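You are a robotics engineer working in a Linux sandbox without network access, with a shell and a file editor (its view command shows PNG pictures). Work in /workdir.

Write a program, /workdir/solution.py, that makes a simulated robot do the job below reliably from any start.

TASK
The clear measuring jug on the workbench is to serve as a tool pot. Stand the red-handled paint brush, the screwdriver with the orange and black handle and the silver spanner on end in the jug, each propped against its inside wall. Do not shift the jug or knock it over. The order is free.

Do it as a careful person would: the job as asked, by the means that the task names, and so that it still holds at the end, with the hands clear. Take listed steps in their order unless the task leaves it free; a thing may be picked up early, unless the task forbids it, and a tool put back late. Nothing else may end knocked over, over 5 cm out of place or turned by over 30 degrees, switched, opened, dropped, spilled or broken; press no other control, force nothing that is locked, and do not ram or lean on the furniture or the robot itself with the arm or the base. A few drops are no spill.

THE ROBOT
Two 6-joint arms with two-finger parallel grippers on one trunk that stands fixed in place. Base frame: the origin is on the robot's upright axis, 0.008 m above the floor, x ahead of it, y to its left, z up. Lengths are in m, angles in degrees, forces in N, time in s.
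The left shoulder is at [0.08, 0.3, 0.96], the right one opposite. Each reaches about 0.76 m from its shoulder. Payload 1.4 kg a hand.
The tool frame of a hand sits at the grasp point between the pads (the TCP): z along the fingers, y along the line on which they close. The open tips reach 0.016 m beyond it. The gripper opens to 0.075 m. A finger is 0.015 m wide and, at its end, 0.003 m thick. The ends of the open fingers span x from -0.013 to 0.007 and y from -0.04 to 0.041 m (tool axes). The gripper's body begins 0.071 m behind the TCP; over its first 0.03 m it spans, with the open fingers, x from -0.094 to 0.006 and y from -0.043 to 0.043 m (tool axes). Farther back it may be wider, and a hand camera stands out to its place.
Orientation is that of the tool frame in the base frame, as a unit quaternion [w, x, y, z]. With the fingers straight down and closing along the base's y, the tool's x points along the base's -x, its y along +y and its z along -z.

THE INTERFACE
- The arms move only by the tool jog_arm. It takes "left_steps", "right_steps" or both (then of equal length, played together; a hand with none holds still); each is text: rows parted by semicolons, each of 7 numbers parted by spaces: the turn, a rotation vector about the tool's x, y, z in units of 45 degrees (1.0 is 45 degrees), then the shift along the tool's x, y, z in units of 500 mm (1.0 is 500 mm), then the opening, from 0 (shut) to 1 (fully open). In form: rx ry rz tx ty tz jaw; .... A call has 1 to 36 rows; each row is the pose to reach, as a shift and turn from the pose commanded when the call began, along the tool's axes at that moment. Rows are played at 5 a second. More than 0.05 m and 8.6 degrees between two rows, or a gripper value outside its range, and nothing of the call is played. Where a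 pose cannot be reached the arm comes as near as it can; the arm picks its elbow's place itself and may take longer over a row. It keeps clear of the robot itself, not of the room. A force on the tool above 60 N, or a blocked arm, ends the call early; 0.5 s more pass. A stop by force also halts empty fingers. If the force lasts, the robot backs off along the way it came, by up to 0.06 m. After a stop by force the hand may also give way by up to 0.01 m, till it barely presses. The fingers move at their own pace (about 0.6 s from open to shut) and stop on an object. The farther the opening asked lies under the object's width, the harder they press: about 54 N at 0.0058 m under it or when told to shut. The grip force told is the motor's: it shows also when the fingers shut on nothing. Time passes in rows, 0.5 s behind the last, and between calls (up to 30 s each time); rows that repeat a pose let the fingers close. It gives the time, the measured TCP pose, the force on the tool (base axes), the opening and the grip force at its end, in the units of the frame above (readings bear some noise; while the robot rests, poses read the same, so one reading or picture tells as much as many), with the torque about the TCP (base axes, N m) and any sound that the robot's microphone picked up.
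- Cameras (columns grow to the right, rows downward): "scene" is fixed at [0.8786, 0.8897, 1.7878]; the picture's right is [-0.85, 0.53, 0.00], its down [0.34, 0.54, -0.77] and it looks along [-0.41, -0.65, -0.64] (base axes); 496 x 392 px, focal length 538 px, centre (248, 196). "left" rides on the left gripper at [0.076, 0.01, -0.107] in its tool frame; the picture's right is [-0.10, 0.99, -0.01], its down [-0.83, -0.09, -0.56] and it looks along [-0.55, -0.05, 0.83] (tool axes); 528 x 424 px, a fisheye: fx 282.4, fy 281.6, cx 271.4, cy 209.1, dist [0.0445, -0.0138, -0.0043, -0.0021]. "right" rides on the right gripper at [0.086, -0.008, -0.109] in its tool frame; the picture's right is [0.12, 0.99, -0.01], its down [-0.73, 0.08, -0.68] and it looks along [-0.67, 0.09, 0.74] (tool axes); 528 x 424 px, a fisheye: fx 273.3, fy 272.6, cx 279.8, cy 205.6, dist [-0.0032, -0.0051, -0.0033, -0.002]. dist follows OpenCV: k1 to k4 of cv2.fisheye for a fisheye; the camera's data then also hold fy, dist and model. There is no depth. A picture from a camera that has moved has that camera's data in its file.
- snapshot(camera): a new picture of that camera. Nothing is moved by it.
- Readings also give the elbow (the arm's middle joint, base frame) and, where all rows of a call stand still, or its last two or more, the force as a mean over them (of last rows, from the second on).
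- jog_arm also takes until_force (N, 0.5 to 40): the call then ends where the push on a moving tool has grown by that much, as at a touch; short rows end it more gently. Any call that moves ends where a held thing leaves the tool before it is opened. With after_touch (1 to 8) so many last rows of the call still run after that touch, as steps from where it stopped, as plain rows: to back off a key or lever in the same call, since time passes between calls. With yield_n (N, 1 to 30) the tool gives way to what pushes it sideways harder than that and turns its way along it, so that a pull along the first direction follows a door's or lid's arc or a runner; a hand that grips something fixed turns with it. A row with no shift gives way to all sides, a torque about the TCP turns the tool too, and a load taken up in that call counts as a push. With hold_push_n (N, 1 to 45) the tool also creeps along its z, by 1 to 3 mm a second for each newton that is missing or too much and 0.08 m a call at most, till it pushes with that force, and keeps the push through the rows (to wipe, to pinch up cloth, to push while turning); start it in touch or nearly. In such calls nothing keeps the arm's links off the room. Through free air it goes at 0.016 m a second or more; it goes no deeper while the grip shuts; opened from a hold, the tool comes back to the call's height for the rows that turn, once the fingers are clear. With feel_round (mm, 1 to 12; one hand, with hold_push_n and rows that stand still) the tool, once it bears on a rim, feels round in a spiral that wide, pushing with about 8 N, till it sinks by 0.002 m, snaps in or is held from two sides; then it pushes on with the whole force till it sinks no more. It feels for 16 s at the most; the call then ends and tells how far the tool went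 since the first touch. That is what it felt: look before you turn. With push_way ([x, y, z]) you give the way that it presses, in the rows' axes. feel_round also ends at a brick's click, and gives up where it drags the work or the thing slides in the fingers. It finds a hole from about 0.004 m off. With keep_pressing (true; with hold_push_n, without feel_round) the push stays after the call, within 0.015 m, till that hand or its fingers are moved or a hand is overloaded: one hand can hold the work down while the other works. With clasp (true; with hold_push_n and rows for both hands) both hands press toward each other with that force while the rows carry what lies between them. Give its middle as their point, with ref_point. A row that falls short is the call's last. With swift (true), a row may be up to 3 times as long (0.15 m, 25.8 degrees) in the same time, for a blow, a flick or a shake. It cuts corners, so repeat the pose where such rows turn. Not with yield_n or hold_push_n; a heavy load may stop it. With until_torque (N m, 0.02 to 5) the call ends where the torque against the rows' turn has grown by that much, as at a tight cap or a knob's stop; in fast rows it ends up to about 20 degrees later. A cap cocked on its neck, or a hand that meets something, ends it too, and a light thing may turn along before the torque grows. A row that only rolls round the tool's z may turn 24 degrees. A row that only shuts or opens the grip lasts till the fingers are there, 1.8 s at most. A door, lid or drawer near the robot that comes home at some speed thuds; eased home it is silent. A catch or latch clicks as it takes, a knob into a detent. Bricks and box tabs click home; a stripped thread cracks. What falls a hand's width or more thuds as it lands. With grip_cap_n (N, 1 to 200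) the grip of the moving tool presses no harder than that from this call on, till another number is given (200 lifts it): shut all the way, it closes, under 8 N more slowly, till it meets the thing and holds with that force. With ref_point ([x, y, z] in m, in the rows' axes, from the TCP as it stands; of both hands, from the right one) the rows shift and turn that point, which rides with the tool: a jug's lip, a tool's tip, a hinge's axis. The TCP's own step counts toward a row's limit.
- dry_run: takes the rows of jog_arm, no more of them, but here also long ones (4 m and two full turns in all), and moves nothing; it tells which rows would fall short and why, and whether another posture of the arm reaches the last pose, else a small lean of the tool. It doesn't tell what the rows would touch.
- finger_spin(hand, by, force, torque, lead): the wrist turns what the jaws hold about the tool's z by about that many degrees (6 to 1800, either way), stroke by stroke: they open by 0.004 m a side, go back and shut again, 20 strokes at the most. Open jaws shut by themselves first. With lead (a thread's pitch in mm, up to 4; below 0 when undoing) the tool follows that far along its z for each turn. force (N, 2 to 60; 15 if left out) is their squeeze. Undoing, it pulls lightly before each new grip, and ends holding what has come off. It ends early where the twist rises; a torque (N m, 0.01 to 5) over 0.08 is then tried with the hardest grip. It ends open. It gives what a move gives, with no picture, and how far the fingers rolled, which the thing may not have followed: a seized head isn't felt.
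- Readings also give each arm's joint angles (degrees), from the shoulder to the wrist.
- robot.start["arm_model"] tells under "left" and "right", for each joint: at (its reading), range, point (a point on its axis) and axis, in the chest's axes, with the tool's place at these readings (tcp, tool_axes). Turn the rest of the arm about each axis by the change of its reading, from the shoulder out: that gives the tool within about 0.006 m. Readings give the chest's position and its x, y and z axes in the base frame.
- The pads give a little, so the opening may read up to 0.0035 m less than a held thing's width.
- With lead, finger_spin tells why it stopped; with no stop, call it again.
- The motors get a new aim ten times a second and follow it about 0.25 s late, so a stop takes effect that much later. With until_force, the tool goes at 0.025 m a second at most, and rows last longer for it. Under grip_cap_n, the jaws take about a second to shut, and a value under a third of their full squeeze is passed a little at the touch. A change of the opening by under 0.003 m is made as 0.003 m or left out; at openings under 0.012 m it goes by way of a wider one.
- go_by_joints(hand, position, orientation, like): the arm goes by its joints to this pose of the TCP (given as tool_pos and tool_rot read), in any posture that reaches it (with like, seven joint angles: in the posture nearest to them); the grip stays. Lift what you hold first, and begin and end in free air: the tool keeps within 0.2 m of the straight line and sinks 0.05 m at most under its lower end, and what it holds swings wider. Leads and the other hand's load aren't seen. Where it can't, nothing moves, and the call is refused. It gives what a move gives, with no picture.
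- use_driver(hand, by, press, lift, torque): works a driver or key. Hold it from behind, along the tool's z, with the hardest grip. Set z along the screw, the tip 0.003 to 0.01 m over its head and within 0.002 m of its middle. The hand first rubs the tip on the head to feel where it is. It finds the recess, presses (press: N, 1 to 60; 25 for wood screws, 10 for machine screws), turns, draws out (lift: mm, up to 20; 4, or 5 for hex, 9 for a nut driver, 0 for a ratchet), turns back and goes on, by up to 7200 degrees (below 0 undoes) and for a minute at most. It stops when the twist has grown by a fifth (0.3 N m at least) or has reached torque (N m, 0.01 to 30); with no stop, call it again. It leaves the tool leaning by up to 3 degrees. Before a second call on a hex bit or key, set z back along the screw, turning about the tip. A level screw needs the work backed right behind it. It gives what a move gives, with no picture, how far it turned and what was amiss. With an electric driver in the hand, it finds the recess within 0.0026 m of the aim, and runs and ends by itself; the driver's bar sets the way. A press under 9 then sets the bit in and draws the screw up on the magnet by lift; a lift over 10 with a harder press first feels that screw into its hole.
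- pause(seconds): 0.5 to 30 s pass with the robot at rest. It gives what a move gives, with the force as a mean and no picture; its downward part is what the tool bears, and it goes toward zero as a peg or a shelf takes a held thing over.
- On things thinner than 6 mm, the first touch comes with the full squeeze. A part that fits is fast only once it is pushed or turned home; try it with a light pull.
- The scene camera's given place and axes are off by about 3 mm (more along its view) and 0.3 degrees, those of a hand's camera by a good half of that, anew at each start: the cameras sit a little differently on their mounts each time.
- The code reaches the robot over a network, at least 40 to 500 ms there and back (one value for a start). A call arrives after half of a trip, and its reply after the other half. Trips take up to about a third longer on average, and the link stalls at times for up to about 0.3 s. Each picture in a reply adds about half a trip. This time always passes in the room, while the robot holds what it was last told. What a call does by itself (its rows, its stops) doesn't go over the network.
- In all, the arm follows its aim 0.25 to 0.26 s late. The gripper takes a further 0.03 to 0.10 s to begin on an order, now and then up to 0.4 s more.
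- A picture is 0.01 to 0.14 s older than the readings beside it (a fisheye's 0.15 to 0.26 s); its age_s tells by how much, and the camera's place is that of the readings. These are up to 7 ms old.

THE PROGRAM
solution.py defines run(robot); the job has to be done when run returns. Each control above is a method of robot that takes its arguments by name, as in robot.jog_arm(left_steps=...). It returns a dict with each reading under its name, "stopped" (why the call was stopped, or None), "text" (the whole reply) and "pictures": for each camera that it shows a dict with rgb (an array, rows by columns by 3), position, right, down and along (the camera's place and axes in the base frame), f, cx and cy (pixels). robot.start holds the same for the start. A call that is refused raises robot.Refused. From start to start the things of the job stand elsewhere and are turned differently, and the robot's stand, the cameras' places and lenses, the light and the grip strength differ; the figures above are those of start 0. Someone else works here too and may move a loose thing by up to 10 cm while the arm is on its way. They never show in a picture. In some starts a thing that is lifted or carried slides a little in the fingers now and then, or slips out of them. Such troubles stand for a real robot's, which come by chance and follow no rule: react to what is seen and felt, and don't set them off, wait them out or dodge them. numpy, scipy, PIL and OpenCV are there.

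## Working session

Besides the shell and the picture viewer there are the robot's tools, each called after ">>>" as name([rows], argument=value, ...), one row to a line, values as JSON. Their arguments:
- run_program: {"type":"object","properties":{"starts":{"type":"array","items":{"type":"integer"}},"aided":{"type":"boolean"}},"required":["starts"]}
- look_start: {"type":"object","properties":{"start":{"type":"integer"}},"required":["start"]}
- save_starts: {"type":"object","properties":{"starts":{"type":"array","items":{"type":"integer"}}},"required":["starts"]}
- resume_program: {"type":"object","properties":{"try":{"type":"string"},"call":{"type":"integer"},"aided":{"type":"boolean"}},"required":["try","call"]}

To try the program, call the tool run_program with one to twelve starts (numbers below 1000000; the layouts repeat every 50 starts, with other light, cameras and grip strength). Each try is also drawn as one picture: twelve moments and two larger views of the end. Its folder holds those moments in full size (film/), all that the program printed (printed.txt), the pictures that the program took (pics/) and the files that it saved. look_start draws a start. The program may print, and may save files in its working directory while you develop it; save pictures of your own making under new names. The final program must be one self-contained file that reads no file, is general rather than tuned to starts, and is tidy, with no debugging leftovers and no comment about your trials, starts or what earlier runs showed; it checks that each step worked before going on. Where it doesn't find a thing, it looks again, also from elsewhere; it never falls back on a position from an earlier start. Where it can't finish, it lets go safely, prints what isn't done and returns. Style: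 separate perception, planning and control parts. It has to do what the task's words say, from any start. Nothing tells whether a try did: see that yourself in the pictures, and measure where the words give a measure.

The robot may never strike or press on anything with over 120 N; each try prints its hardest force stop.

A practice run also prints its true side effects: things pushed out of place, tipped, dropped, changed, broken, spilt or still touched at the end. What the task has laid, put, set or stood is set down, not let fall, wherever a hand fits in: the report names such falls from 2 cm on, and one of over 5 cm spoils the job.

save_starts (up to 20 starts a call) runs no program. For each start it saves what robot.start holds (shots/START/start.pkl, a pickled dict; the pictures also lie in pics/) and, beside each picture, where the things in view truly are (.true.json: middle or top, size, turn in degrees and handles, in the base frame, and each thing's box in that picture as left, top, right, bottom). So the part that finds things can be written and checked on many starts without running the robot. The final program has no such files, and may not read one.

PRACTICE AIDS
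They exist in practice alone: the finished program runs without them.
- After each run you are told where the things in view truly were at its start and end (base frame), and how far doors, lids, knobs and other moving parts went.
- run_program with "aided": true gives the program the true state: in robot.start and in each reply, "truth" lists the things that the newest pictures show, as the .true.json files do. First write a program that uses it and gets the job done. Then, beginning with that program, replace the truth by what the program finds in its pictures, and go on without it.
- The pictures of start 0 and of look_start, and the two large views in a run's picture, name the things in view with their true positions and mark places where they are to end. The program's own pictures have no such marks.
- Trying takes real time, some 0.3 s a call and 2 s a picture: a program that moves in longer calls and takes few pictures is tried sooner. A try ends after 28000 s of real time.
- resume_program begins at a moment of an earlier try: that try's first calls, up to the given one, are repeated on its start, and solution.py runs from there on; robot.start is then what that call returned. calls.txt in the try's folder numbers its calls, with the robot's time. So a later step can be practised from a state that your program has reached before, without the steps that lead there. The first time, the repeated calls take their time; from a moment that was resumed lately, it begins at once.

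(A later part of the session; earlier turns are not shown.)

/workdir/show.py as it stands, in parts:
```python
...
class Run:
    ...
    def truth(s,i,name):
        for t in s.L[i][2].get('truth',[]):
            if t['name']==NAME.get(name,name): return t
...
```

```bash
cd /workdir && cat parts/60_plan.py parts/20_models.py
```

```text
# =============================================================================
# Planning
# =============================================================================

Take = namedtuple("Take", "grip opening")  # grip: the hand's pose in the tool's frame
Shift = namedtuple("Shift", "grip opening goal")  # lay the tool down elsewhere
Rake = namedtuple("Rake", "grip opening pull")  # draw the tool nearer with the open fingers


class Load(namedtuple("Load", "tool seat")):
    """A held tool and its pose in the hand."""

    @property
    def station(self):
        """The place along the tool where the fingers press on it."""
        return self.seat.local(PADS)[0]

    def fits(self, opening):
        width = 2.0 * self.tool.section(self.station)[0]
        return 0.7 * width - 0.002 < opening < width + 0.009


def lack(values, wanted):
    """Zero where there is enough of a margin, one where none is left, and more beyond."""
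    return np.maximum(1.0 - values / wanted, 0.0) ** 2


def grip_pose(tool, station, tilt, squint, flip=0.0):
    """A hand round a lying tool, its lowest fingertip on the bench, in the tool's frame."""
    R = turn(squint, 0, 0) @ turn(0, 0, flip) @ turn(0, -tilt, 0) @ turn(180.0, 0, 0)
    tips = FINGER_FRONT * np.abs(R[..., 2, 0]) + (tool.section(station)[0] + 0.003) * np.abs(R[..., 2, 1])
    bite = (tips - tool.height) / R[..., 2, 2]
    return Pose(vector(station, 0.0, 0.0), R) @ Pose(vector(0.001, 0.0, bite - FINGER_TIP))


class Scene:
    """What is known of the room."""

    def __init__(self, bench, jug, lying):
        self.bench, self.jug = bench, jug
        self.lying, self.standing = lying, {}  # poses of the tools on the bench and of those in the jug

    def tool_distance(self, points, without=None):
        nearest = np.ones(points.shape[:-1])
        for tool, pose in {**self.lying, **self.standing}.items():
            if tool is not without:
                nearest = np.minimum(nearest, tool.distance(pose, points))
        return nearest

    def distance(self, points, without=None):
        return np.minimum(self.jug.distance(points), self.tool_distance(points, without))


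class Planner:
    """Plans the motions of one arm in a scene. All searches minimise sums of lacking margins."""

    HOVER = 0.06
    WORKABLE = 1.0  # the highest cost at which a plan is still taken

    def __init__(self, calibration, scene):
        self.calibration, self.kinematics, self.scene = calibration, calibration.kinematics, scene
        self.pivot = self.kinematics.points[0]
        self.side = np.sign(self.pivot[1])

    def strain(self, hand):
        slack, spare = self.calibration.margins(hand)
        return lack(slack, 8.0) + lack(spare - 0.002, 0.012)

    def above(self, hand, height):
        """A hand pose raised, and drawn in as far as the arm's reach demands."""
        hand = hand.shifted(height * UP)
        missing = max(0.003 + 0.15 * height - self.calibration.margins(hand)[1], 0.0)
        return self.calibration.attainable(hand.shifted(1.1 * missing * level(azimuth_of(self.pivot - hand.p))))

    def body(self, q, opening):
        """Centres and radii of balls that fill the hand, the wrist and the forearm."""
        k = self.kinematics
        links, balls = k.links(q), hand_balls(opening, self.calibration.mount)
        forearm = k.points[3] + np.array([[0.0], [0.2], [0.4]]) * (k.points[2] - k.points[3])
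        centres = [(links[5] @ k.tool).apply(balls[:, :3]), links[3].apply([k.wrist + [0.065, 0.0, 0.0]]),
                   links[2].apply(forearm)]
        return np.concatenate(centres, -2), np.r_[balls[:, 3], 0.04, 0.045, 0.04, 0.04]

    def hand_cost(self, hand, opening, without, wanted=0.02):
        """Cost of a hand pose down on the bench, and of the way down to it past the jug's rim."""
        centres, radii = self.body(self.kinematics.inverse(hand), opening)
        bench, jug = self.scene.bench, self.scene.jug
        passing = centres + np.clip(jug.mouth[2] - 0.008 - centres[..., 2:], 0.0, self.HOVER) * UP
        return (self.strain(hand) + lack(np.min(self.scene.tool_distance(centres, without) - radii, -1), wanted)
                + lack(np.min(jug.distance(passing) - radii, -1) - 0.005, max(wanted, 0.02))
                + lack(np.min((centres[..., 2] - radii)[..., radii > 0.01], -1) - bench.height, 0.025)
                + 0.3 * np.minimum(lack(np.min(bench.room(centres) - radii, -1), 0.015), 1.5))

    def grip_cost(self, hand, opening, tool):
        """Cost of a grasp; a finger at the bench's edge should be the higher one, or it would shut on the edge."""
        tips = hand.apply([[0.0, side * opening / 2, FINGER_TIP] for side in (-1, 1)])
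        hooked = ramp(self.scene.bench.inside(tips), 0.02, 0.008) * ramp(tips[..., 2] - tips[..., ::-1, 2], 0.003, 0.0)
        return self.hand_cost(hand, opening, tool) + 0.5 * hooked.max(-1)

    def bed_cost(self, tool, pose):
        """Cost of leaving a tool lying in a pose."""
        centres, radii, bench = pose.apply(tool.balls[:, :3]), tool.balls[:, 3], self.scene.bench
        return (lack(np.min(self.scene.distance(centres, tool) - radii, -1), 0.03)
                + 0.5 * lack(np.min(bench.room(centres) - radii, -1), 0.025)
                + lack(bench.inside(pose.apply([tool.balance, 0.0, 0.0])) - 0.03, 0.05)
                + 0.3 * lack(bench.inside(centres).min(-1), 0.04))

    def take_cost(self, tool, pose, tilt, squint):
        grip = grip_pose(tool, tool.hold, tilt, squint)
        return (self.grip_cost(pose @ grip, self.opening_for(tool, tool.hold), tool)
                + 0.3 * ((tilt - 12.0) / 14.0) ** 4 + 0.3 * (squint / tool.squint) ** 4
                + 0.02 * ((tilt - 12.0) / 14.0) ** 2 + 0.02 * (squint / tool.squint) ** 2)

    @staticmethod
    def opening_for(tool, station):
        return 2.0 * tool.section(station)[0] + 0.028

    def plan_take(self, tool):
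        """A grasp near the head from which the tool can be stood up."""
        pose = self.scene.lying[tool]
        x, value = climb(lambda x: -self.take_cost(tool, pose, *x.T), [12.0, 0.0], [10.0, tool.squint], 6, 60)
        return -value, Take(grip_pose(tool, tool.hold, *x), self.opening_for(tool, tool.hold))

    def plan_shift(self, tool):
        """A grasp at the waist, and a place to lay the tool where it can then be taken by its head."""
        pose = self.scene.lying[tool]
        yaw, outward = azimuth_of(pose.R[:, 0]), azimuth_of(pose.p - self.pivot)
        opening = self.opening_for(tool, np.linspace(*tool.waist)).max()

        def unpack(x, flip):
            return (grip_pose(tool, np.clip(x[..., 7], *tool.waist), x[..., 0], x[..., 1], flip),
                    tool.lying(x[..., 2], x[..., 3], x[..., 4], self.scene.bench.height))

        def cost(x, flip):
            grip, goal = unpack(x, flip)
            return (self.grip_cost(pose @ grip, opening, tool) + self.hand_cost(goal @ grip, opening, tool)
                    + self.bed_cost(tool, goal) + 1.5 * self.take_cost(tool, goal, x[:, 5], x[:, 6])
                    + 0.2 * (x[:, 0] / 45.0) ** 4 + 0.1 * (x[:, 1] / tool.squint) ** 4
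                    + 2.0 * np.sum((goal.p - pose.p) ** 2, 1) + 0.03 * ((x[:, 7] - tool.balance) / 0.04) ** 2)

        plans = []
        for flip in (0.0, 180.0):
            if abs(wrap(yaw + flip - outward)) > 50.0:
                for heading in (outward - 85.0, outward + 85.0):
                    start = [15.0, 0.0, *(self.pivot + 0.47 * level(outward))[:2], heading, 12.0, 0.0, tool.balance]
                    x, value = climb(lambda x: -cost(x, flip), start, [15, 5, 0.04, 0.05, 20, 6, 4, 0.025], 12, 120)
                    grip, goal = unpack(x, flip)
                    plans.append((-value, Shift(grip, opening, goal)))
        return min(plans, key=lambda plan: plan[0])

    def plan_rake(self, tool):
        """A place behind the tool for both open fingers, or for one, and the pull that brings it toward the arm."""
        pose, opening = self.scene.lying[tool], 0.07
        away = 90.0 * np.sign(pose.R[:, 1] @ (pose.p - self.pivot))
        inward = -pose.R @ level(away)
        needed = np.clip(np.linalg.norm((pose.p - self.pivot)[:2]) - 0.48, 0.04, 0.2)

        def grip(x, roll):
            tip = [0.0, -np.sign(roll) * (opening / 2 + 0.003), FINGER_TIP] if roll else [FINGER_FRONT, 0.0, FINGER_TIP]
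            spot = vector(x[..., 0], np.sign(away) * x[..., 1], -tool.height)
            return Pose(spot, hand_axes(away, x[..., 2], roll)) @ Pose(np.negative(tip))

        def cost(x, roll):
            hand, pull = pose @ grip(x, roll), x[:, 3:] * inward
            return (self.hand_cost(hand, opening, None, 0.008) + lack(x[:, 1], 0.015)
                    + np.max([self.hand_cost(hand.shifted(share * pull), opening, tool)
                              + self.bed_cost(tool, pose.shifted(share * pull)) for share in (0.4, 0.7, 1.0)], 0)
                    + 0.2 * ((x[:, 0] - tool.balance) / (0.004 if roll else 0.02)) ** 2 + 0.15 * bool(roll)
                    + 10.0 * x[:, 1] ** 2 + 0.4 * (x[:, 3] / needed - 1.0) ** 2 + lack(x[:, 3] - 0.02, 0.02))

        plans = []
        for roll in (0.0, -90.0, 90.0):
            x, value = climb(lambda x: -cost(x, roll), [tool.balance, 0.04, 35.0, needed], [0.005, 0.01, 10.0, 0.03])
            plans.append((-value, Rake(grip(x, roll), opening, (x[3] + 0.008) * inward)))
        return min(plans, key=lambda plan: plan[0])

    def plan_rest(self, load):
        """A free place on the bench to lay a held tool down."""
        tool = load.tool
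        grip, opening = grip_pose(tool, load.station, 12.0, 0.0), self.opening_for(tool, load.station)

        def cost(x):
            goal = tool.lying(*x.T, self.scene.bench.height)
            return self.hand_cost(goal @ grip, opening, None) + self.bed_cost(tool, goal)

        starts = [[*(self.pivot + 0.45 * level(0.0))[:2], yaw] for yaw in range(0, 360, 30)]
        x = climb(lambda x: -cost(x), starts, [0.05, 0.06, 20.0])[0]
        return Shift(grip, opening, tool.lying(*x, self.scene.bench.height))

    def plan_stand(self, load):
        """Nine tool poses from above the jug's mouth down to its floor, and four over to its wall."""
        tool, jug, grip = load.tool, self.scene.jug, load.seat.inverse()
        width, thick = tool.section(tool.foot - Jug.HEIGHT)
        held = 2.0 * tool.section(load.station)[0]
        down, over = np.linspace(0.0, 1.0, 9)[:, None], np.linspace(0.25, 1.0, 4)[:, None]

        def path(x):
            foot, gate, slant = (vector(x[:, k, None], x[:, k + 1, None], z)
                                 for k, z in ((0, Jug.FLOOR), (2, Jug.HEIGHT), (4, 1.0)))
            sector, facing = x[:, 6:7], x[:, 7:8]
            rise = unit((1.0 - down) * unit(slant) + down * unit(gate - foot))
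            depth = down * np.linalg.norm(gate - foot, axis=-1, keepdims=True) - (1.0 - down) * 0.045
            bulk = thick + (width - thick) * np.abs(np.sin(np.radians(facing - sector)))[..., None]
            rest = Jug.HEIGHT * UP + (Jug.radius(Jug.HEIGHT) - Jug.WALL - 0.007 - bulk) * level(sector)
            return tool.standing(jug.base + np.hstack([gate - depth * rise, np.repeat(foot, len(over), 1)]),
                                 np.hstack([rise, gate + over * (rest - gate) - foot]), facing)

        def gaps(centres, radii):
            return np.min([jug.distance(centres) - radii, self.scene.tool_distance(centres) - radii], -1)

        def terms(x):
            """What must be met, and what is wished for."""
            poses = path(x)
            hands = poses @ grip
            leaving = self.withdrawal(hands[:, -1:])
            wall, neighbours = gaps(poses.apply(tool.balls[:, :3]), tool.balls[:, 3])
            hand_wall, hand_neighbours = np.min(
                [gaps(*self.body(self.kinematics.inverse(hand), opening)).min(-1)
                 for hand, opening in ((hands[:, 6::2], held), (leaving, held + 0.02))], 0)
            overhang = unit(poses.R[:, -1] @ [tool.balance - tool.foot, -tool.toe, 0.0])
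            lean, skew = (np.degrees(np.arcsin(np.sum(overhang * level(x[:, 6] + a), 1))) for a in (0.0, 90.0))
            needs = [self.strain(hands).max(1), lack(wall[:, :4].min(1), 0.022), lack(wall[:, :9].min(1), 0.014),
                     lack(wall.min(1), 0.006), lack(hand_wall, 0.016), lack(neighbours.min(1) + 0.005, 0.007),
                     0.5 * lack(hand_neighbours, 0.016), 0.5 * self.strain(leaving).max(1)]
            wishes = [0.3 * lack(neighbours[:, :5].min(1), 0.02), 0.3 * lack(neighbours.min(1), 0.009),
                      0.8 * lack(lean - 4.0, 10.0), 0.1 * (skew / 2.0) ** 2, 0.3 * np.sum(x[:, 4:6] ** 2, 1),
                      0.5 * (1.0 - np.cos(np.radians(x[:, 6] - tool.sector))),
                      0.02 * lack(self.side * wrap(180.0 - x[:, 7]), 10.0),
                      0.1 * tool.flat * (np.sin(np.radians(x[:, 7] - x[:, 6])) / 0.4) ** 2]
            return needs, wishes

        def score(x):
            return -sum(map(sum, terms(x)))

        home, x, value = azimuth_of(self.pivot - jug.base), None, -np.inf
        for sector in tool.sector + np.array([0.0, -45.0, 45.0, -90.0, 90.0, -150.0, 150.0]):
            if value < -0.35:
                side, slant = 0.02 * level(sector)[:2], 0.1 * level(home)[:2]
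                starts = [[*side, *side, *slant, sector, home + swing] for swing in range(-40, 41, 20)]
                fit = climb(score, starts, [0.01, 0.01, 0.01, 0.01, 0.12, 0.12, 15.0, 15.0], 16, 100)
                x, value = max((x, value), fit, key=lambda fit: fit[1])
        note("stand", tool.name, x.round(3), *(np.ravel(t).round(2) for t in terms(x[None])))
        return float(np.max(terms(x[None])[0])), path(x[None])[0]

    @staticmethod
    def withdrawal(hand):
        """Hand poses that draw the open fingers back from a standing tool."""
        back = np.array([0.0, 0.02, 0.04, 0.07])[:, None]
        return (hand @ Pose(-back * UP)).shifted(0.3 * back * UP)

    def plan_view(self, target, wide, azimuth, elevation, distance):
        """A hand pose whose camera looks at a target from about that side, its picture's width along wide."""
        mount = self.calibration.mount
        free_middle = (np.degrees(np.arctan2(mount.R[0, 2], mount.R[2, 2])) + 10.0) / 2

        def hand(x):
            a, e, d, roll = np.moveaxis(x, -1, 0)
            sight = -unit(level(a) + np.tan(np.radians(e))[..., None] * UP)
            narrow = unit(np.cross(wide, sight))
            R = np.stack([narrow, np.cross(sight, narrow), sight], -1) @ turn(0, 0, roll) @ turn(0, -free_middle, 0)
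            return Pose(target - d[..., None] * sight, R) @ Pose(-mount.p)

        def cost(x):
            return (3.0 * self.hand_cost(hand(x), 0.0, None, 0.07) + np.sin(np.radians(x[:, 3])) ** 2
                    + 0.1 * np.sum(((x[:, :3] - [azimuth, elevation, distance]) / [20.0, 10.0, 0.04]) ** 2, 1))

        starts = [[azimuth, elevation, distance, roll] for roll in (0.0, 180.0)]
        return hand(climb(lambda x: -cost(x), starts, [20.0, 10.0, 0.03, 30.0], 7, 80)[0])

    def plan_watch(self, azimuth=138.0, elevation=25.0):
        """A pose at the arm's own side from which its camera sees the jug and the room above it."""
        return self.plan_view(self.scene.jug.mouth + 0.01 * UP, UP, azimuth * self.side, elevation, 0.33)

    def plan_route(self, start, goal, opening, load, other):
        """The least room along a way through the air, and its hand poses; other holds the balls of the other arm."""
        shares = np.linspace(0.0, 1.0, 25)[:, None]
        q0, q1 = self.kinematics.inverse(start), self.kinematics.inverse(goal)
        bench, (others, other_radii) = self.scene.bench, (part[other[1] >= 0.02] for part in other)
        others, other_radii = np.vstack([others, other[0][:1]]), np.r_[other_radii + 0.02, 0.04]
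        farthest = max(np.linalg.norm((pose.p - self.pivot)[:2]) for pose in (start, goal))

        def joints(x):
            return (q0 + shares * (q1 - q0) + np.sin(np.pi * shares) * x[..., None, :6]
                    + np.sin(2 * np.pi * shares) * x[..., None, 6:])

        def terms(x):
            q = joints(x)[:, :-1]
            hands, (centres, radii), astray = self.kinematics.forward(q), self.body(q, opening), 0.0
            if load:
                carried = (hands @ load.seat).apply(load.tool.balls[::-2, :3])
                centres, radii = np.concatenate([centres, carried], -2), np.r_[radii, load.tool.balls[::-2, 3]]
                astray = 0.1 * lack(bench.inside(carried.mean(-2)), 0.07)
            apart = np.linalg.norm(centres[..., ::4, None, :] - others, axis=-1) - other_radii
            fixed = np.min([self.scene.distance(centres), centres[..., 2] - bench.height - 0.01,
                            bench.room(centres) + 0.01, np.max(centres[..., ::2] - ARM_PLATE, -1)], 0)
            slack, spare = self.calibration.margins(hands)
            room = np.min([np.min(fixed - radii, -1), apart.min((-1, -2)), 0.008 * slack, 8.0 * spare], 0)
            leaving = ramp(np.linalg.norm(hands.p - start.p, axis=-1), 0.06, 0.01)
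            room += leaving * np.maximum(0.012 - room[:, :1], 0.0)
            beyond = np.linalg.norm((hands.p - self.pivot)[..., :2], axis=-1) - farthest
            return room[:, 1:].min(1), np.mean(lack(room, 0.05) + astray + lack(0.04 - beyond, 0.04), 1)

        def cost(x):
            least, crowding = terms(x)
            return 3.0 * lack(least, 0.025) + crowding + 0.1 * np.sum((x / 30.0) ** 2, 1)

        x = np.zeros(12)
        if cost(x[None])[0] > 0.03:
            x = climb(lambda x: -cost(x), x, np.repeat([12.0, 5.0], 6), 12, 50)[0]
        note("route", x.round(), terms(x[None]))
        return float(terms(x[None])[0][0]), self.kinematics.forward(joints(x)[1:])


# =============================================================================
# Shapes of the hand, the tools and the jug
# =============================================================================

FULL_OPENING = 0.075
FINGER_SECTIONS = np.array([  # hand z, back edge in hand x, thickness
    [0.016, -0.006, 0.003], [0.0, -0.020, 0.004], [-0.020, -0.040, 0.009],
    [-0.040, -0.066, 0.019], [-0.052, -0.094, 0.024], [-0.072, -0.094, 0.024]])
FINGER_FRONT, FINGER_TIP = 0.007, 0.016
PADS = np.array([0.0, 0.0, 0.008])  # about where the fingers press on a tool
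ARM_PLATE = np.array([0.20, 0.92])  # the plate that bears the arms lies behind this x and below this z
RED, ORANGE, DARK, STEEL = range(4)


def hand_balls(opening, mount):
    """Balls (x, y, z, radius) that fill the fingers, the gripper's body and the camera."""
    balls = []
    for z in (0.013, 0.005, -0.005, -0.016, -0.028, -0.042, -0.058):
        back, thick = (np.interp(-z, -FINGER_SECTIONS[:, 0], FINGER_SECTIONS[:, k]) for k in (1, 2))
        radius = max(thick / 2, 0.003)
        for x in np.linspace(FINGER_FRONT - radius, back + radius, 2 + int(-back / 0.022)):
            balls += [(x, side * (opening + thick) / 2, z, radius) for side in (-1, 1)]
    balls += [(x, y, -0.081, 0.013) for x in np.linspace(-0.083, -0.005, 4) for y in (-0.033, 0.0, 0.033)]
    balls += [(-0.044, 0.0, z, 0.032) for z in (-0.11, -0.14, -0.17)]
    balls += [(-0.078, 0.0, -0.1, 0.022), (0.01, 0.0, -0.124, 0.008), (0.04, 0.0, -0.124, 0.008)]
    return np.array(balls + [(*mount.apply([0.0, 0.0, -0.012]), 0.02)])


class Tool:
    """A tool's shape. Its x runs from the head (held) to the foot, y across its width, z through its thickness."""

    def __init__(self, name, profile, bands, holes, hold, waist, balance, squint, sector, toe=0.0):
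        self.name = name
        self.profile = 0.001 * np.array(profile, float).T  # place along the tool, half width, half thickness
        self.hold, self.waist = hold, waist  # where it is held to be stood up, and the stretch for shifting it
        self.balance = balance  # its centre of mass
        self.squint = squint  # how far the fingers may lean across it in a grasp
        self.sector = sector  # the side of the jug that is kept for it
        self.toe = toe  # how far to the side of its middle line it bears on the floor
        self.head, self.foot = self.profile[0, [0, -1]]
        self.height = self.profile[2].max()
        self.flat = self.profile[1].max() > 2.0 * self.height
        self.stations = np.arange(self.head - 0.0075, self.foot + 0.009, 0.003)
        self.width, self.thickness = self.section(self.stations)
        self.solid = (self.stations > self.head) & (self.stations < self.foot)
        starts, hues = np.transpose(bands)
        self.hues = hues.astype(int)[np.maximum(np.searchsorted(0.001 * starts, self.stations) - 1, 0)]
        places = np.linspace(self.head + self.profile[2, 0], self.foot - self.profile[2, -1], 22)
        self.balls = np.unique([(s, side * (w - h), 0.0, h) for s, w, h in zip(places, *self.section(places))
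                                for side in ((-1, 0, 1) if self.flat else (0,))], axis=0)
        self.strokes = self._trace(0.001 * starts[1:], holes)

    def _trace(self, seams, holes):
        """Short strokes along the outline, the seams and the holes; their ends are stations and shares of the width."""
        lengths = np.r_[0.0, np.cumsum(np.hypot(*np.diff(self.profile[:2]) * [[1.0], [2.5]]))]
        stations = np.interp(np.linspace(0.0, lengths[-1], 50), lengths, self.profile[0])
        lines = [np.c_[stations, np.full(50, side)] for side in (-1.0, 1.0)]
        for station in (self.head, *seams, self.foot):
            shares = np.linspace(-0.8, 0.8, 2 + min(int(self.section(station)[0] / 0.0015), 10))
            lines.append(np.c_[np.full_like(shares, station), shares])
        for station, radius, span in holes:
            rim = 0.001 * (vector(station, 0.0, 0.0) - radius * level(np.linspace(-span / 2, span / 2, span // 18 + 1)))
            lines.append(np.c_[rim[:, 0], rim[:, 1] / self.section(rim[:, 0])[0]])
        return np.concatenate([np.stack([line[:-1], line[1:]], 1) for line in lines])

    def outline(self, poses, eye):
        """For a batch of poses: the ends of the strokes in the room, on the side that faces an eye."""
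        station, share = self.strokes.reshape(-1, 2).T
        width, thick = self.section(station)
        sight = np.einsum("ni,nij->nj", eye - poses.p, poses.R)
        angle = np.arctan2(sight[:, 2:] / thick, sight[:, 1:2] / width) + np.arcsin(share)
        return poses.apply(vector(station, width * np.cos(angle), thick * np.sin(angle))).reshape(len(angle), -1, 2, 3)

    def section(self, station):
        """Half width and half thickness at places along the tool."""
        return np.interp(station, *self.profile[[0, 1]]), np.interp(station, *self.profile[[0, 2]])

    def foot_at(self, pose):
        return pose.apply([self.foot, 0.0, 0.0])

    def distance(self, pose, points):
        s, y, z = np.moveaxis(pose.local(points), -1, 0)
        width, thick = self.section(s)
        beside = np.sqrt(np.maximum(np.abs(y) - width + thick, 0.0) ** 2 + z * z) - thick
        beyond = np.maximum(np.maximum(s - self.foot, self.head - s), 0.0)
        return np.where(beyond > 0.0, np.sqrt(np.maximum(beside, 0.0) ** 2 + beyond ** 2), beside)

    def lying(self, x, y, yaw, bench):
        return Pose(vector(x, y, bench + self.height), turn(0, 0, yaw))

    def standing(self, foot, rise, facing):
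        """The pose with its foot at a point, its head in a direction from there, and its top face to an azimuth."""
        rise = unit(rise)
        across = unit(np.cross(rise, level(facing)))
        return Pose(foot + self.foot * rise, np.stack(np.broadcast_arrays(-rise, across, np.cross(across, rise)), -1))


SCREWDRIVER = Tool(
    "screwdriver",
    [(-102, 9, 9), (-100, 12, 12), (-97, 14.7, 14.5), (-91, 16.5, 15), (-62, 16.4, 15.5), (-45, 15.8, 15),
     (-32, 14.2, 14), (-22, 12.5, 12.5), (-13, 12.2, 12.2), (-4, 13, 13), (0, 11.7, 11.7), (2.5, 8, 8), (3.5, 2.7, 2.7),
     (102, 2.5, 2.5)],
    [(-102, ORANGE), (-83.5, DARK), (-22, ORANGE), (3, STEEL), (90, DARK)], [],
    hold=-0.074, waist=(-0.075, -0.008), balance=-0.045, squint=20.0, sector=5.0)
BRUSH = Tool(
    "paint brush",
    [(-110, 4, 3), (-107, 8.7, 5), (-102, 12.2, 6.5), (-93, 14.2, 8), (-78, 15.1, 8.5), (-63, 13.9, 8), (-43, 10.8, 8),
     (-30, 9.5, 7.5), (-19, 11.1, 7.5), (-9, 15.7, 7.5), (1, 20.1, 7.5), (11, 22.8, 7.5), (20, 24.5, 7.5),
     (57, 25.2, 7.5), (110, 25.5, 6)],
    [(-110, RED), (20, STEEL), (57, DARK)], [],
    hold=-0.078, waist=(-0.08, -0.032), balance=0.010, squint=10.0, sector=-90.0)
SPANNER = Tool(
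    "spanner",
    [(-86.5, 3.3, 4.5), (-84, 7.5, 4.5), (-80.5, 10, 4.5), (-76.5, 10.7, 4.5), (-72, 9.5, 4.5), (-67, 6.8, 3),
     (-50, 5.8, 2.5), (-10, 6.1, 2.5), (48, 7.7, 2.5), (61, 9.7, 3), (66, 13.3, 3), (73, 15, 3), (80, 13.3, 3),
     (86, 8, 3)],
    [(-86.5, STEEL)], [(-76.3, 7.2, 360), (74.7, 6.5, 180)],
    hold=-0.073, waist=(-0.045, 0.045), balance=0.003, squint=6.0, sector=115.0, toe=-0.0035)
TOOLS = (SCREWDRIVER, BRUSH, SPANNER)


class Jug:
    """A tapering pot with a handle and, opposite, a spout; base is the middle of its underside."""

    HEIGHT, FLOOR, WALL = 0.145, 0.006, 0.003
    HANDLE = np.array([(0.064, 0.135), (0.074, 0.135), (0.084, 0.133), (0.093, 0.127)]
                      + [(0.096, z) for z in np.arange(0.116, 0.03, -0.01)])  # radius and height along it

    def __init__(self, base, handle=None):
        self.base = np.array(base, float)
        self.floor, self.mouth = self.base + self.FLOOR * UP, self.base + self.HEIGHT * UP
        self.handle = handle  # azimuth of the handle; None stands for anywhere

    @staticmethod
    def radius(height):
        """Outer radius at a height above the base."""
        return 0.0485 + 0.07 * height

    def distance(self, points):
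        """Distance from the wall, the handle and the spout."""
        x, y, z = np.moveaxis(Pose(self.base, turn(0, 0, self.handle or 0.0)).local(points), -1, 0)
        r = np.sqrt(x * x + y * y)
        low = np.minimum(z, self.HEIGHT - self.WALL / 2)
        wall = np.sqrt((r - self.radius(low) + self.WALL / 2) ** 2 + (z - low) ** 2) - self.WALL / 2
        if self.handle is None:
            x, y = r, 0.0
        handle = np.sqrt((x - np.clip(x, 0.068, 0.092)) ** 2 + y * y + np.maximum(z - 0.129, 0.0) ** 2) - 0.011
        spout = np.sqrt((x + 0.064) ** 2 + y * y + (z - 0.137) ** 2) - 0.009
        return np.minimum(wall, np.minimum(handle, spout))
```

```bash
cd /workdir && cat parts/70_control.py; cat show.py; cat tl.py; python show.py 017_start29 '[107]' 2
```

```text
# =============================================================================
# Control: the arms
# =============================================================================

class Setback(Exception):
    """A step did not work."""


class Arm:
    """Moves one arm through true poses, keeps track of what it was told, and takes its camera's pictures."""

    BRISK, STEADY, GENTLE = (0.04, 7.5), (0.022, 5.0), (0.008, 2.0)  # the longest shift and turn in one row

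    def __init__(self, robot, side):
        start = robot.start
        self.robot, self.side = robot, side
        self._read(start)
        self.aim, self.jaw = self.reading, self.opening
        chest = Pose(start["chest position"], np.transpose(start["chest axes"]))
        self.kinematics = Kinematics(start["arm_model"][side], chest)
        mount = self.reading.inverse() @ camera_pose(start["pictures"][side])
        self.calibration = Calibration(self.kinematics, self.reading, mount)
        self.wood = np.zeros(3, np.float32)

    def _read(self, reply):
        w, *xyz = reply[f"{self.side}_tool_rot"]
        self.reading = Pose(reply[f"{self.side}_tool_pos"], Rotation.from_quat([*xyz, w]).as_matrix())
        self.opening = reply[f"{self.side}_grip_width"]

    @property
    def pose(self):
        return self.calibration.true_pose(self.reading)

    def look(self):
        view = View(self.robot.snapshot(camera=self.side)["pictures"][self.side], self.calibration, self.opening)
        view.colour -= self.wood
        return view

    def _play(self, aims, **options):
        for first in range(0, len(aims), 36):
            batch = aims[first:first + 36]
            steps = [self.aim.inverse() @ aim for aim in batch]
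            jaw = np.clip(self.jaw / FULL_OPENING, 0.0, 1.0)
            rows = [" ".join(f"{v:.6f}" for v in (*rotvec_of(step.R) / 45.0, *step.p / 0.5, jaw)) for step in steps]
            try:
                reply = self.robot.jog_arm(**{f"{self.side}_steps": ";".join(rows)}, **options)
            except self.robot.Refused as refusal:
                raise Setback(f"a move was refused ({refusal})") from None
            self._read(reply)
            note(self.side, len(batch), self.pose.p, "lag", (1000 * (batch[-1].p - self.reading.p)).round(1), "F", reply[self.side + "_ft_force"], "w", self.opening, reply["stopped"] or "", *[v for k, v in reply.items() if "reach" in k or "sound" in k])
            self.aim = batch[-1]
            if reply["stopped"] or any("out of reach" in key for key in reply):
                self._stay(reply)
                raise Setback(f"the {self.side} arm was stopped ({reply['stopped'] or 'out of reach'})")

    def _stay(self, reply):
        """Make the present pose the commanded one, after a move that ended early."""
        self.aim = self.reading
        with suppress(self.robot.Refused):
            self._read(self.robot.go_by_joints(
                hand=self.side, position=reply[f"{self.side}_tool_pos"], orientation=reply[f"{self.side}_tool_rot"],
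                like=reply[f"{self.side}_joint angles"]))

    def follow(self, poses, pace, **options):
        """Go through poses at an even pace."""
        marks = [self.aim] + [self.calibration.reading_for(self.calibration.attainable(pose)) for pose in poses]
        rows = np.cumsum([0.0] + [np.max(a.gap(b) / pace) + 1e-6 for a, b in zip(marks, marks[1:])])
        places = np.interp(np.linspace(0.0, rows[-1], int(rows[-1]) + 2)[1:-1], rows, np.arange(len(rows)))
        self._play([marks[int(k)].toward(marks[int(k) + 1], k % 1.0) for k in places] + 2 * marks[-1:], **options)

    def swing(self, goal):
        """Go to a pose with all joints turning evenly."""
        k = self.kinematics
        self.follow(k.forward(np.linspace(k.inverse(self.pose), k.inverse(goal), 13)[1:]), self.BRISK)

    def settle(self, goal, within=0.002):
        """Add what is missing to the command, since the soft joints come to rest short of it."""
        for _ in range(4):
            if np.all(self.pose.gap(goal) < (within, 400.0 * within)):
                return
            aim, pose = self.calibration.true_pose(self.aim), self.pose
            self.follow([aim.toward(Pose(aim.p + goal.p - pose.p, goal.R @ pose.R.T @ aim.R), 0.85)], self.GENTLE)

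    def touch_down(self, goal, lead):
        """Sink in small steps till the hand stops and the command lies lead below it, or more if it stops early."""
        self.settle(goal.shifted(0.010 * UP))
        heights = []
        for step in [0.005] + 14 * [0.003]:
            self._play([self.aim.shifted(-step * UP)])
            heights.append(self.pose.p[2] - goal.p[2])
            stalled = len(heights) > 3 and abs(heights[-3] - heights[-1]) < 0.0015
            if stalled and self.reading.p[2] - self.aim.p[2] > lead + np.clip(heights[-1] - 0.003, 0.0, 0.012):
                self._play([self.aim.shifted(0.003 * UP)])
                break
            if heights[-1] < -0.014:
                break
        note("touch", (1000 * np.array(heights)).round(1), "off", (1000 * goal.local(self.pose.p)).round(1))

    def set_jaw(self, opening):
        self.jaw = opening
        self._play(3 * [self.aim])
# show.py run calls [scale]: overlays of kept fits on their pictures
from off import *
class Run:
    def __init__(s,run):
        s.run=run;s.L=L=pickle.load(open(run+'/log.pkl','rb'));s.K=pickle.load(open(run+'/kept.pkl','rb'));s.C=cals(L[0][2])
        k=[k for k in s.K if k[1]=='cal'][-1];s.z=k[2];s.W=dict(zip(HANDS,k[4]))
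        for c,v in zip(s.C.values(),k[3]):
            c.adopt(np.r_[v,0,0,0][:16])
            if len(v)==13: c.shift=np.zeros(3)
        s.jug=Jug([k for k in s.K if k[1]=='jug'][-1][2])
    def view(s,i):
        c=s.L[i][1]['camera'];last=[o for n,_,o in s.L[:i] if n!='snapshot'][-1]
        v=View(s.L[i][2]['pictures'][c],s.C[c],last[c+'_grip_width']);v.colour-=s.W[c];v.call=i;v.side=c;return v
    def truth(s,i,name):
        for t in s.L[i][2].get('truth',[]):
            if t['name']==NAME.get(name,name): return t
TOOL={t.name:t for t in TOOLS}
def big(v): return cv2.resize(v.rgb,None,fx=2,fy=2,interpolation=cv2.INTER_CUBIC)
def dots(im,v,P,c=(0,255,255),r=2):
    for p in v.project(P).reshape(-1,2): cv2.circle(im,tuple((p*2+.5).round().astype(int).tolist()),r,c,-1)
def overlay(v,tool,pose,text='',im=None,jug=None):
    im=big(v) if im is None else im
    if tool: dots(im,v,tool.outline(pose[None],v.pose.p)[0,::2].mean(1))
    if jug:
        for h in (0,.145): dots(im,v,jug.base+h*UP+Jug.radius(h)*level(np.arange(0,360,15.)),(0,255,0))
    cv2.putText(im,text,(10,40),0,1.3,(255,255,0),2);return im
if __name__=='__main__':
    R=Run(glob.glob('runs/'+sys.argv[1])[-1]);ims=[];calls=eval(sys.argv[2]);done=set()
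    for c in calls:
        for k in R.K:
            if k[1]=='fit' and k[0]==c and len(k[6])<5:
                for i in k[6]: ims.append(overlay(R.view(i),TOOL[k[2]],Pose(k[3],k[4]),'%d %s %.2f'%(i,k[2],k[5]),jug=R.jug));done.add(c)
        if c not in done and R.L[c][0]=='snapshot': ims.append(overlay(R.view(c),None,None,str(c),jug=R.jug))
    mont(ims,'pics/a.png',4,float(sys.argv[3]) if len(sys.argv)>3 else .45)
# tl.py glob [v]: compact timeline of a run
from show import *
import re
def frame(R):
    T={}
    for n,kw,o in R.L[:[k[0] for k in R.K if k[1]=="cal"][-1]+1]:
        for t in o.get('truth',[]): T[t['name']]=t
    F=[k for k in R.K if k[1]=='fit'][:3]
    a=np.array([T[NAME[k[2]]]['centre'] for k in F]);b=np.array([k[3] for k in F]);ca,cb=a.mean(0),b.mean(0)
    z=((b-cb)[:,0]+1j*(b-cb)[:,1])@((a-ca)[:,0]-1j*(a-ca)[:,1]);Q=turn(0,0,np.degrees(np.angle(z)))
    return Pose(cb-Q@ca,Q),T
def true_axis(R,F,i,name):
    t=R.truth(i,name)
    if t is None: return None
    c=F.apply(t['centre']);return c,unit(c-F.apply(t['handles'][0])) if name!='spanner' else F.R@unit(level(t['yaw'])*np.cos(np.radians(t['tilt']))-UP*np.sin(np.radians(t['tilt'])))
if __name__=='__main__':
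  for run in sorted(glob.glob('runs/'+sys.argv[1]),key=lambda r:int(r.split('start')[1])):
    R=Run(run);print('==',run);ev=[];aided='truth' in R.L[0][2]
    pat=sys.argv[2] if len(sys.argv)>2 else 'held|SETBACK|stopped|thud'
    for l in open(run+'/notes.txt'):
        m=re.match(r'\[(\d+)\] (.*)',l)
        if m and re.search(pat,l): ev.append((int(m[1]),re.sub(' +',' ',m[2])[:150]))
    if aided:
        F,T=frame(R);j=T['measuring jug']
        for i in range(len(R.L)):
            t=R.truth(i,'measuring jug')
            if t and (np.abs(np.subtract(t['centre'],j['centre'])).max()>.0015 or t['tilt']!=j['tilt']): ev.append((i,'JUG %s tilt %d'%((1000*np.subtract(t['centre'],j['centre'])).round(),t['tilt'])));j=t
        for k in R.K:
            if k[1]=='release':
                t=R.truth(k[0],k[2])
                if t: ev.append((k[0],'release %s foot over floor %.0f, centre err %s'%(k[2],1000*(t['foot_top_z'][0]-j['foot_top_z'][0]-.007),(1000*(k[3]-F.apply(t['centre']))).round())))
    for i,s in sorted(ev,key=lambda e:e[0]): print(i,s)
```

View /workdir/pics/a.png

```text
read_image /workdir/pics/a.png failed: ret.returncode=1, ret.stderr=b'convert: the picture is 8448x1696 pixels; each side may be at most 4096\n'
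```

```bash
cd /workdir && python tl.py '017_start29' 'SETBACK|find|sight|plan|stand ' | head -90; python - <<'E'
from show import *
R=Run(glob.glob('runs/017_start29')[-1])
last=None
for i in range(90,len(R.L)):
    t=R.truth(i,'screwdriver')
    if t and str(t['centre'])!=last:
        last=str(t['centre']);print(i,t['centre'],t['yaw'],t['tilt'],t['foot_top_z'])
    if i>220:break
print(R.truth(106,'paint brush'),R.z)
E
```

```text
== runs/017_start29
48 find screwdriver [ 0.4731 -0.2146 0.8737] -85.9 [0.8 0.19 0.06 0.02]
48 find paint brush [ 0.6122 -0.2454 0.8667] -91.4 [ 0.95 0.07 0.04 -0.04]
48 find spanner [0.5594 0.2218 0.8627] 157.5 [ 0.7 0.52 0.15 0.13 0.09 0.08 0.01 -0.02]
50 plan right Take 0.8
50 plan left Take 9.86
50 plan right Shift 0.01
52 sight screwdriver 0.73 [1.8 1.5] 1.0
54 sight screwdriver 0.71 [0.3 0.4] 0.2
63 sight screwdriver 0.59 [1.2 0.8] 0.1
78 plan right Take 0.0
80 sight screwdriver 0.72 [-2. -1.2] 0.7
82 sight screwdriver 0.73 [-1. -0.5] 0.6
95 sight screwdriver 0.73 [ 0. -1.2] 0.5
98 stand screwdriver [ -0.003 -0. 0.001 0.007 0.002 -0.004 4.722 -146.747] [0. 0. 0. 0. 0. 0. 0. 0.] [0. 0. 0. 0. 0. 0. 0. 0.]
100 SETBACK screwdriver the right arm was stopped (stopped in row 13 (right hand): the held thing left the tool; the commanded pose is now the measured on
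104 find screwdriver [ 0.5869 -0.1906 0.8737] 127.5 [ 0.45 0.14 0.1 0.06 -0.04]
105 plan right Take 3.08
105 plan left Take 252.22
105 plan right Shift 0.62
105 plan left Shift 10.3
105 plan right Rake 3.38
105 plan left Rake 584.89
107 sight screwdriver 0.04 [-7.7 1.8] 0.5
111 find screwdriver [ 0.5855 -0.1878 0.8737] 127.6 [ 0.64 0.19 0.14 -0.02 0.64]
112 plan right Take 3.03
112 plan left Take 245.0
112 plan right Shift 0.59
112 plan left Shift 9.7
112 plan right Rake 3.41
112 plan left Rake 575.35
114 sight screwdriver 0.13 [9.7 3.2] 0.5
118 find screwdriver [ 0.5861 -0.1876 0.8737] 127.7 [ 0.7 0.17 0.18 -0.03 0.7 ]
119 plan right Take 3.06
119 plan left Take 245.84
119 plan right Shift 0.62
119 plan left Shift 10.74
119 plan right Rake 3.54
119 plan left Rake 577.9
121 sight screwdriver 0.11 [9.7 4. ] 0.3
125 find screwdriver [ 0.586 -0.1873 0.8737] 127.7 [0.65 0.15 0.12 0.03 0.65]
126 plan right Take 3.06
126 plan left Take 245.38
126 plan right Shift 0.63
126 plan left Shift 10.25
126 plan right Rake 3.54
126 plan left Rake 577.57
128 sight screwdriver 0.17 [-6.4 6.1] 1.4
132 find screwdriver [ 0.5855 -0.1848 0.8737] 128.1 [ 0.68 0.18 0.14 -0.02 0.68]
133 plan right Take 3.07
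133 plan left Take 240.94
133 plan right Shift 0.61
133 plan left Shift 9.28
133 plan right Rake 3.37
133 plan left Rake 572.83
135 sight screwdriver 0.12 [7. 4.9] 0.9
139 find screwdriver [ 0.5869 -0.1869 0.8737] 127.5 [0.67 0.19 0.15 0.01 0.67]
140 plan right Take 3.07
140 plan left Take 245.71
140 plan right Shift 0.58
140 plan left Shift 10.73
140 plan right Rake 3.4
140 plan left Rake 566.33
142 sight screwdriver 0.16 [9.8 4.3] 1.0
146 find screwdriver [ 0.5857 -0.1876 0.8737] 127.6 [0.69 0.19 0.08 0.04 0.69]
147 plan right Take 3.04
147 plan left Take 245.13
147 plan right Shift 0.6
147 plan left Shift 10.3
147 plan right Rake 3.49
147 plan left Rake 575.84
149 sight screwdriver 0.16 [9.4 3.6] 0.6
153 find screwdriver [ 0.5864 -0.1872 0.8737] 127.6 [0.68 0.19 0.09 0.05 0.68]
154 plan right Take 3.07
154 plan left Take 245.59
154 plan right Shift 0.61
154 plan left Shift 10.9
154 plan right Rake 3.54
154 plan left Rake 572.21
156 sight screwdriver 0.1 [9.1 3.9] 0.6
156 SETBACK screwdriver it could not be taken up
160 find screwdriver [ 0.5857 -0.1871 0.8737] 127.6 [0.67 0.18 0.1 0.05 0.67]
161 plan right Take 3.04
161 plan left Take 244.39
161 plan right Shift 0.6
161 plan left Shift 10.4
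161 plan right Rake 3.49
161 plan left Rake 569.1
163 sight screwdriver 0.11 [9.5 4.1] 0.4
167 find screwdriver [ 0.5863 -0.187 0.8737] 127.6 [0.63 0.15 0.16 0.03 0.63]
90 [0.526, -0.213, 0.875] 93.0 0 [0.86, 0.891]
96 [0.527, -0.212, 0.875] 87.0 1 [0.858, 0.892]
97 [0.525, -0.214, 0.923] 87.0 2 [0.904, 0.941]
99 [0.584, -0.183, 0.883] 117.0 60 [0.845, 0.92]
218 [0.591, -0.179, 0.883] 113.0 59 [0.845, 0.92]
219 [0.589, -0.179, 0.882] 103.0 13 [0.853, 0.911]
220 [0.59, -0.179, 0.882] 103.0 15 [0.853, 0.911]
221 [0.592, -0.178, 0.883] 103.0 7 [0.856, 0.909]
{'name': 'paint brush', 'centre': [0.614, -0.249, 0.868], 'size': [0.22, 0.051, 0.017], 'yaw': -92.0, 'tilt': 3, 'foot_top_z': [0.859, 0.878], 'handles': [[0.616, -0.185, 0.868]]} 0.8581670721605773
```

```bash
cd /workdir && python show.py 017_start29 '[107,111]' 0.6 && python -c "
from PIL import Image
im=Image.open('pics/a.png');print(im.size);im.crop((0,0,im.size[0]*3//4,im.size[1])).save('pics/a.png')"
```

```text
(2532, 508)
```

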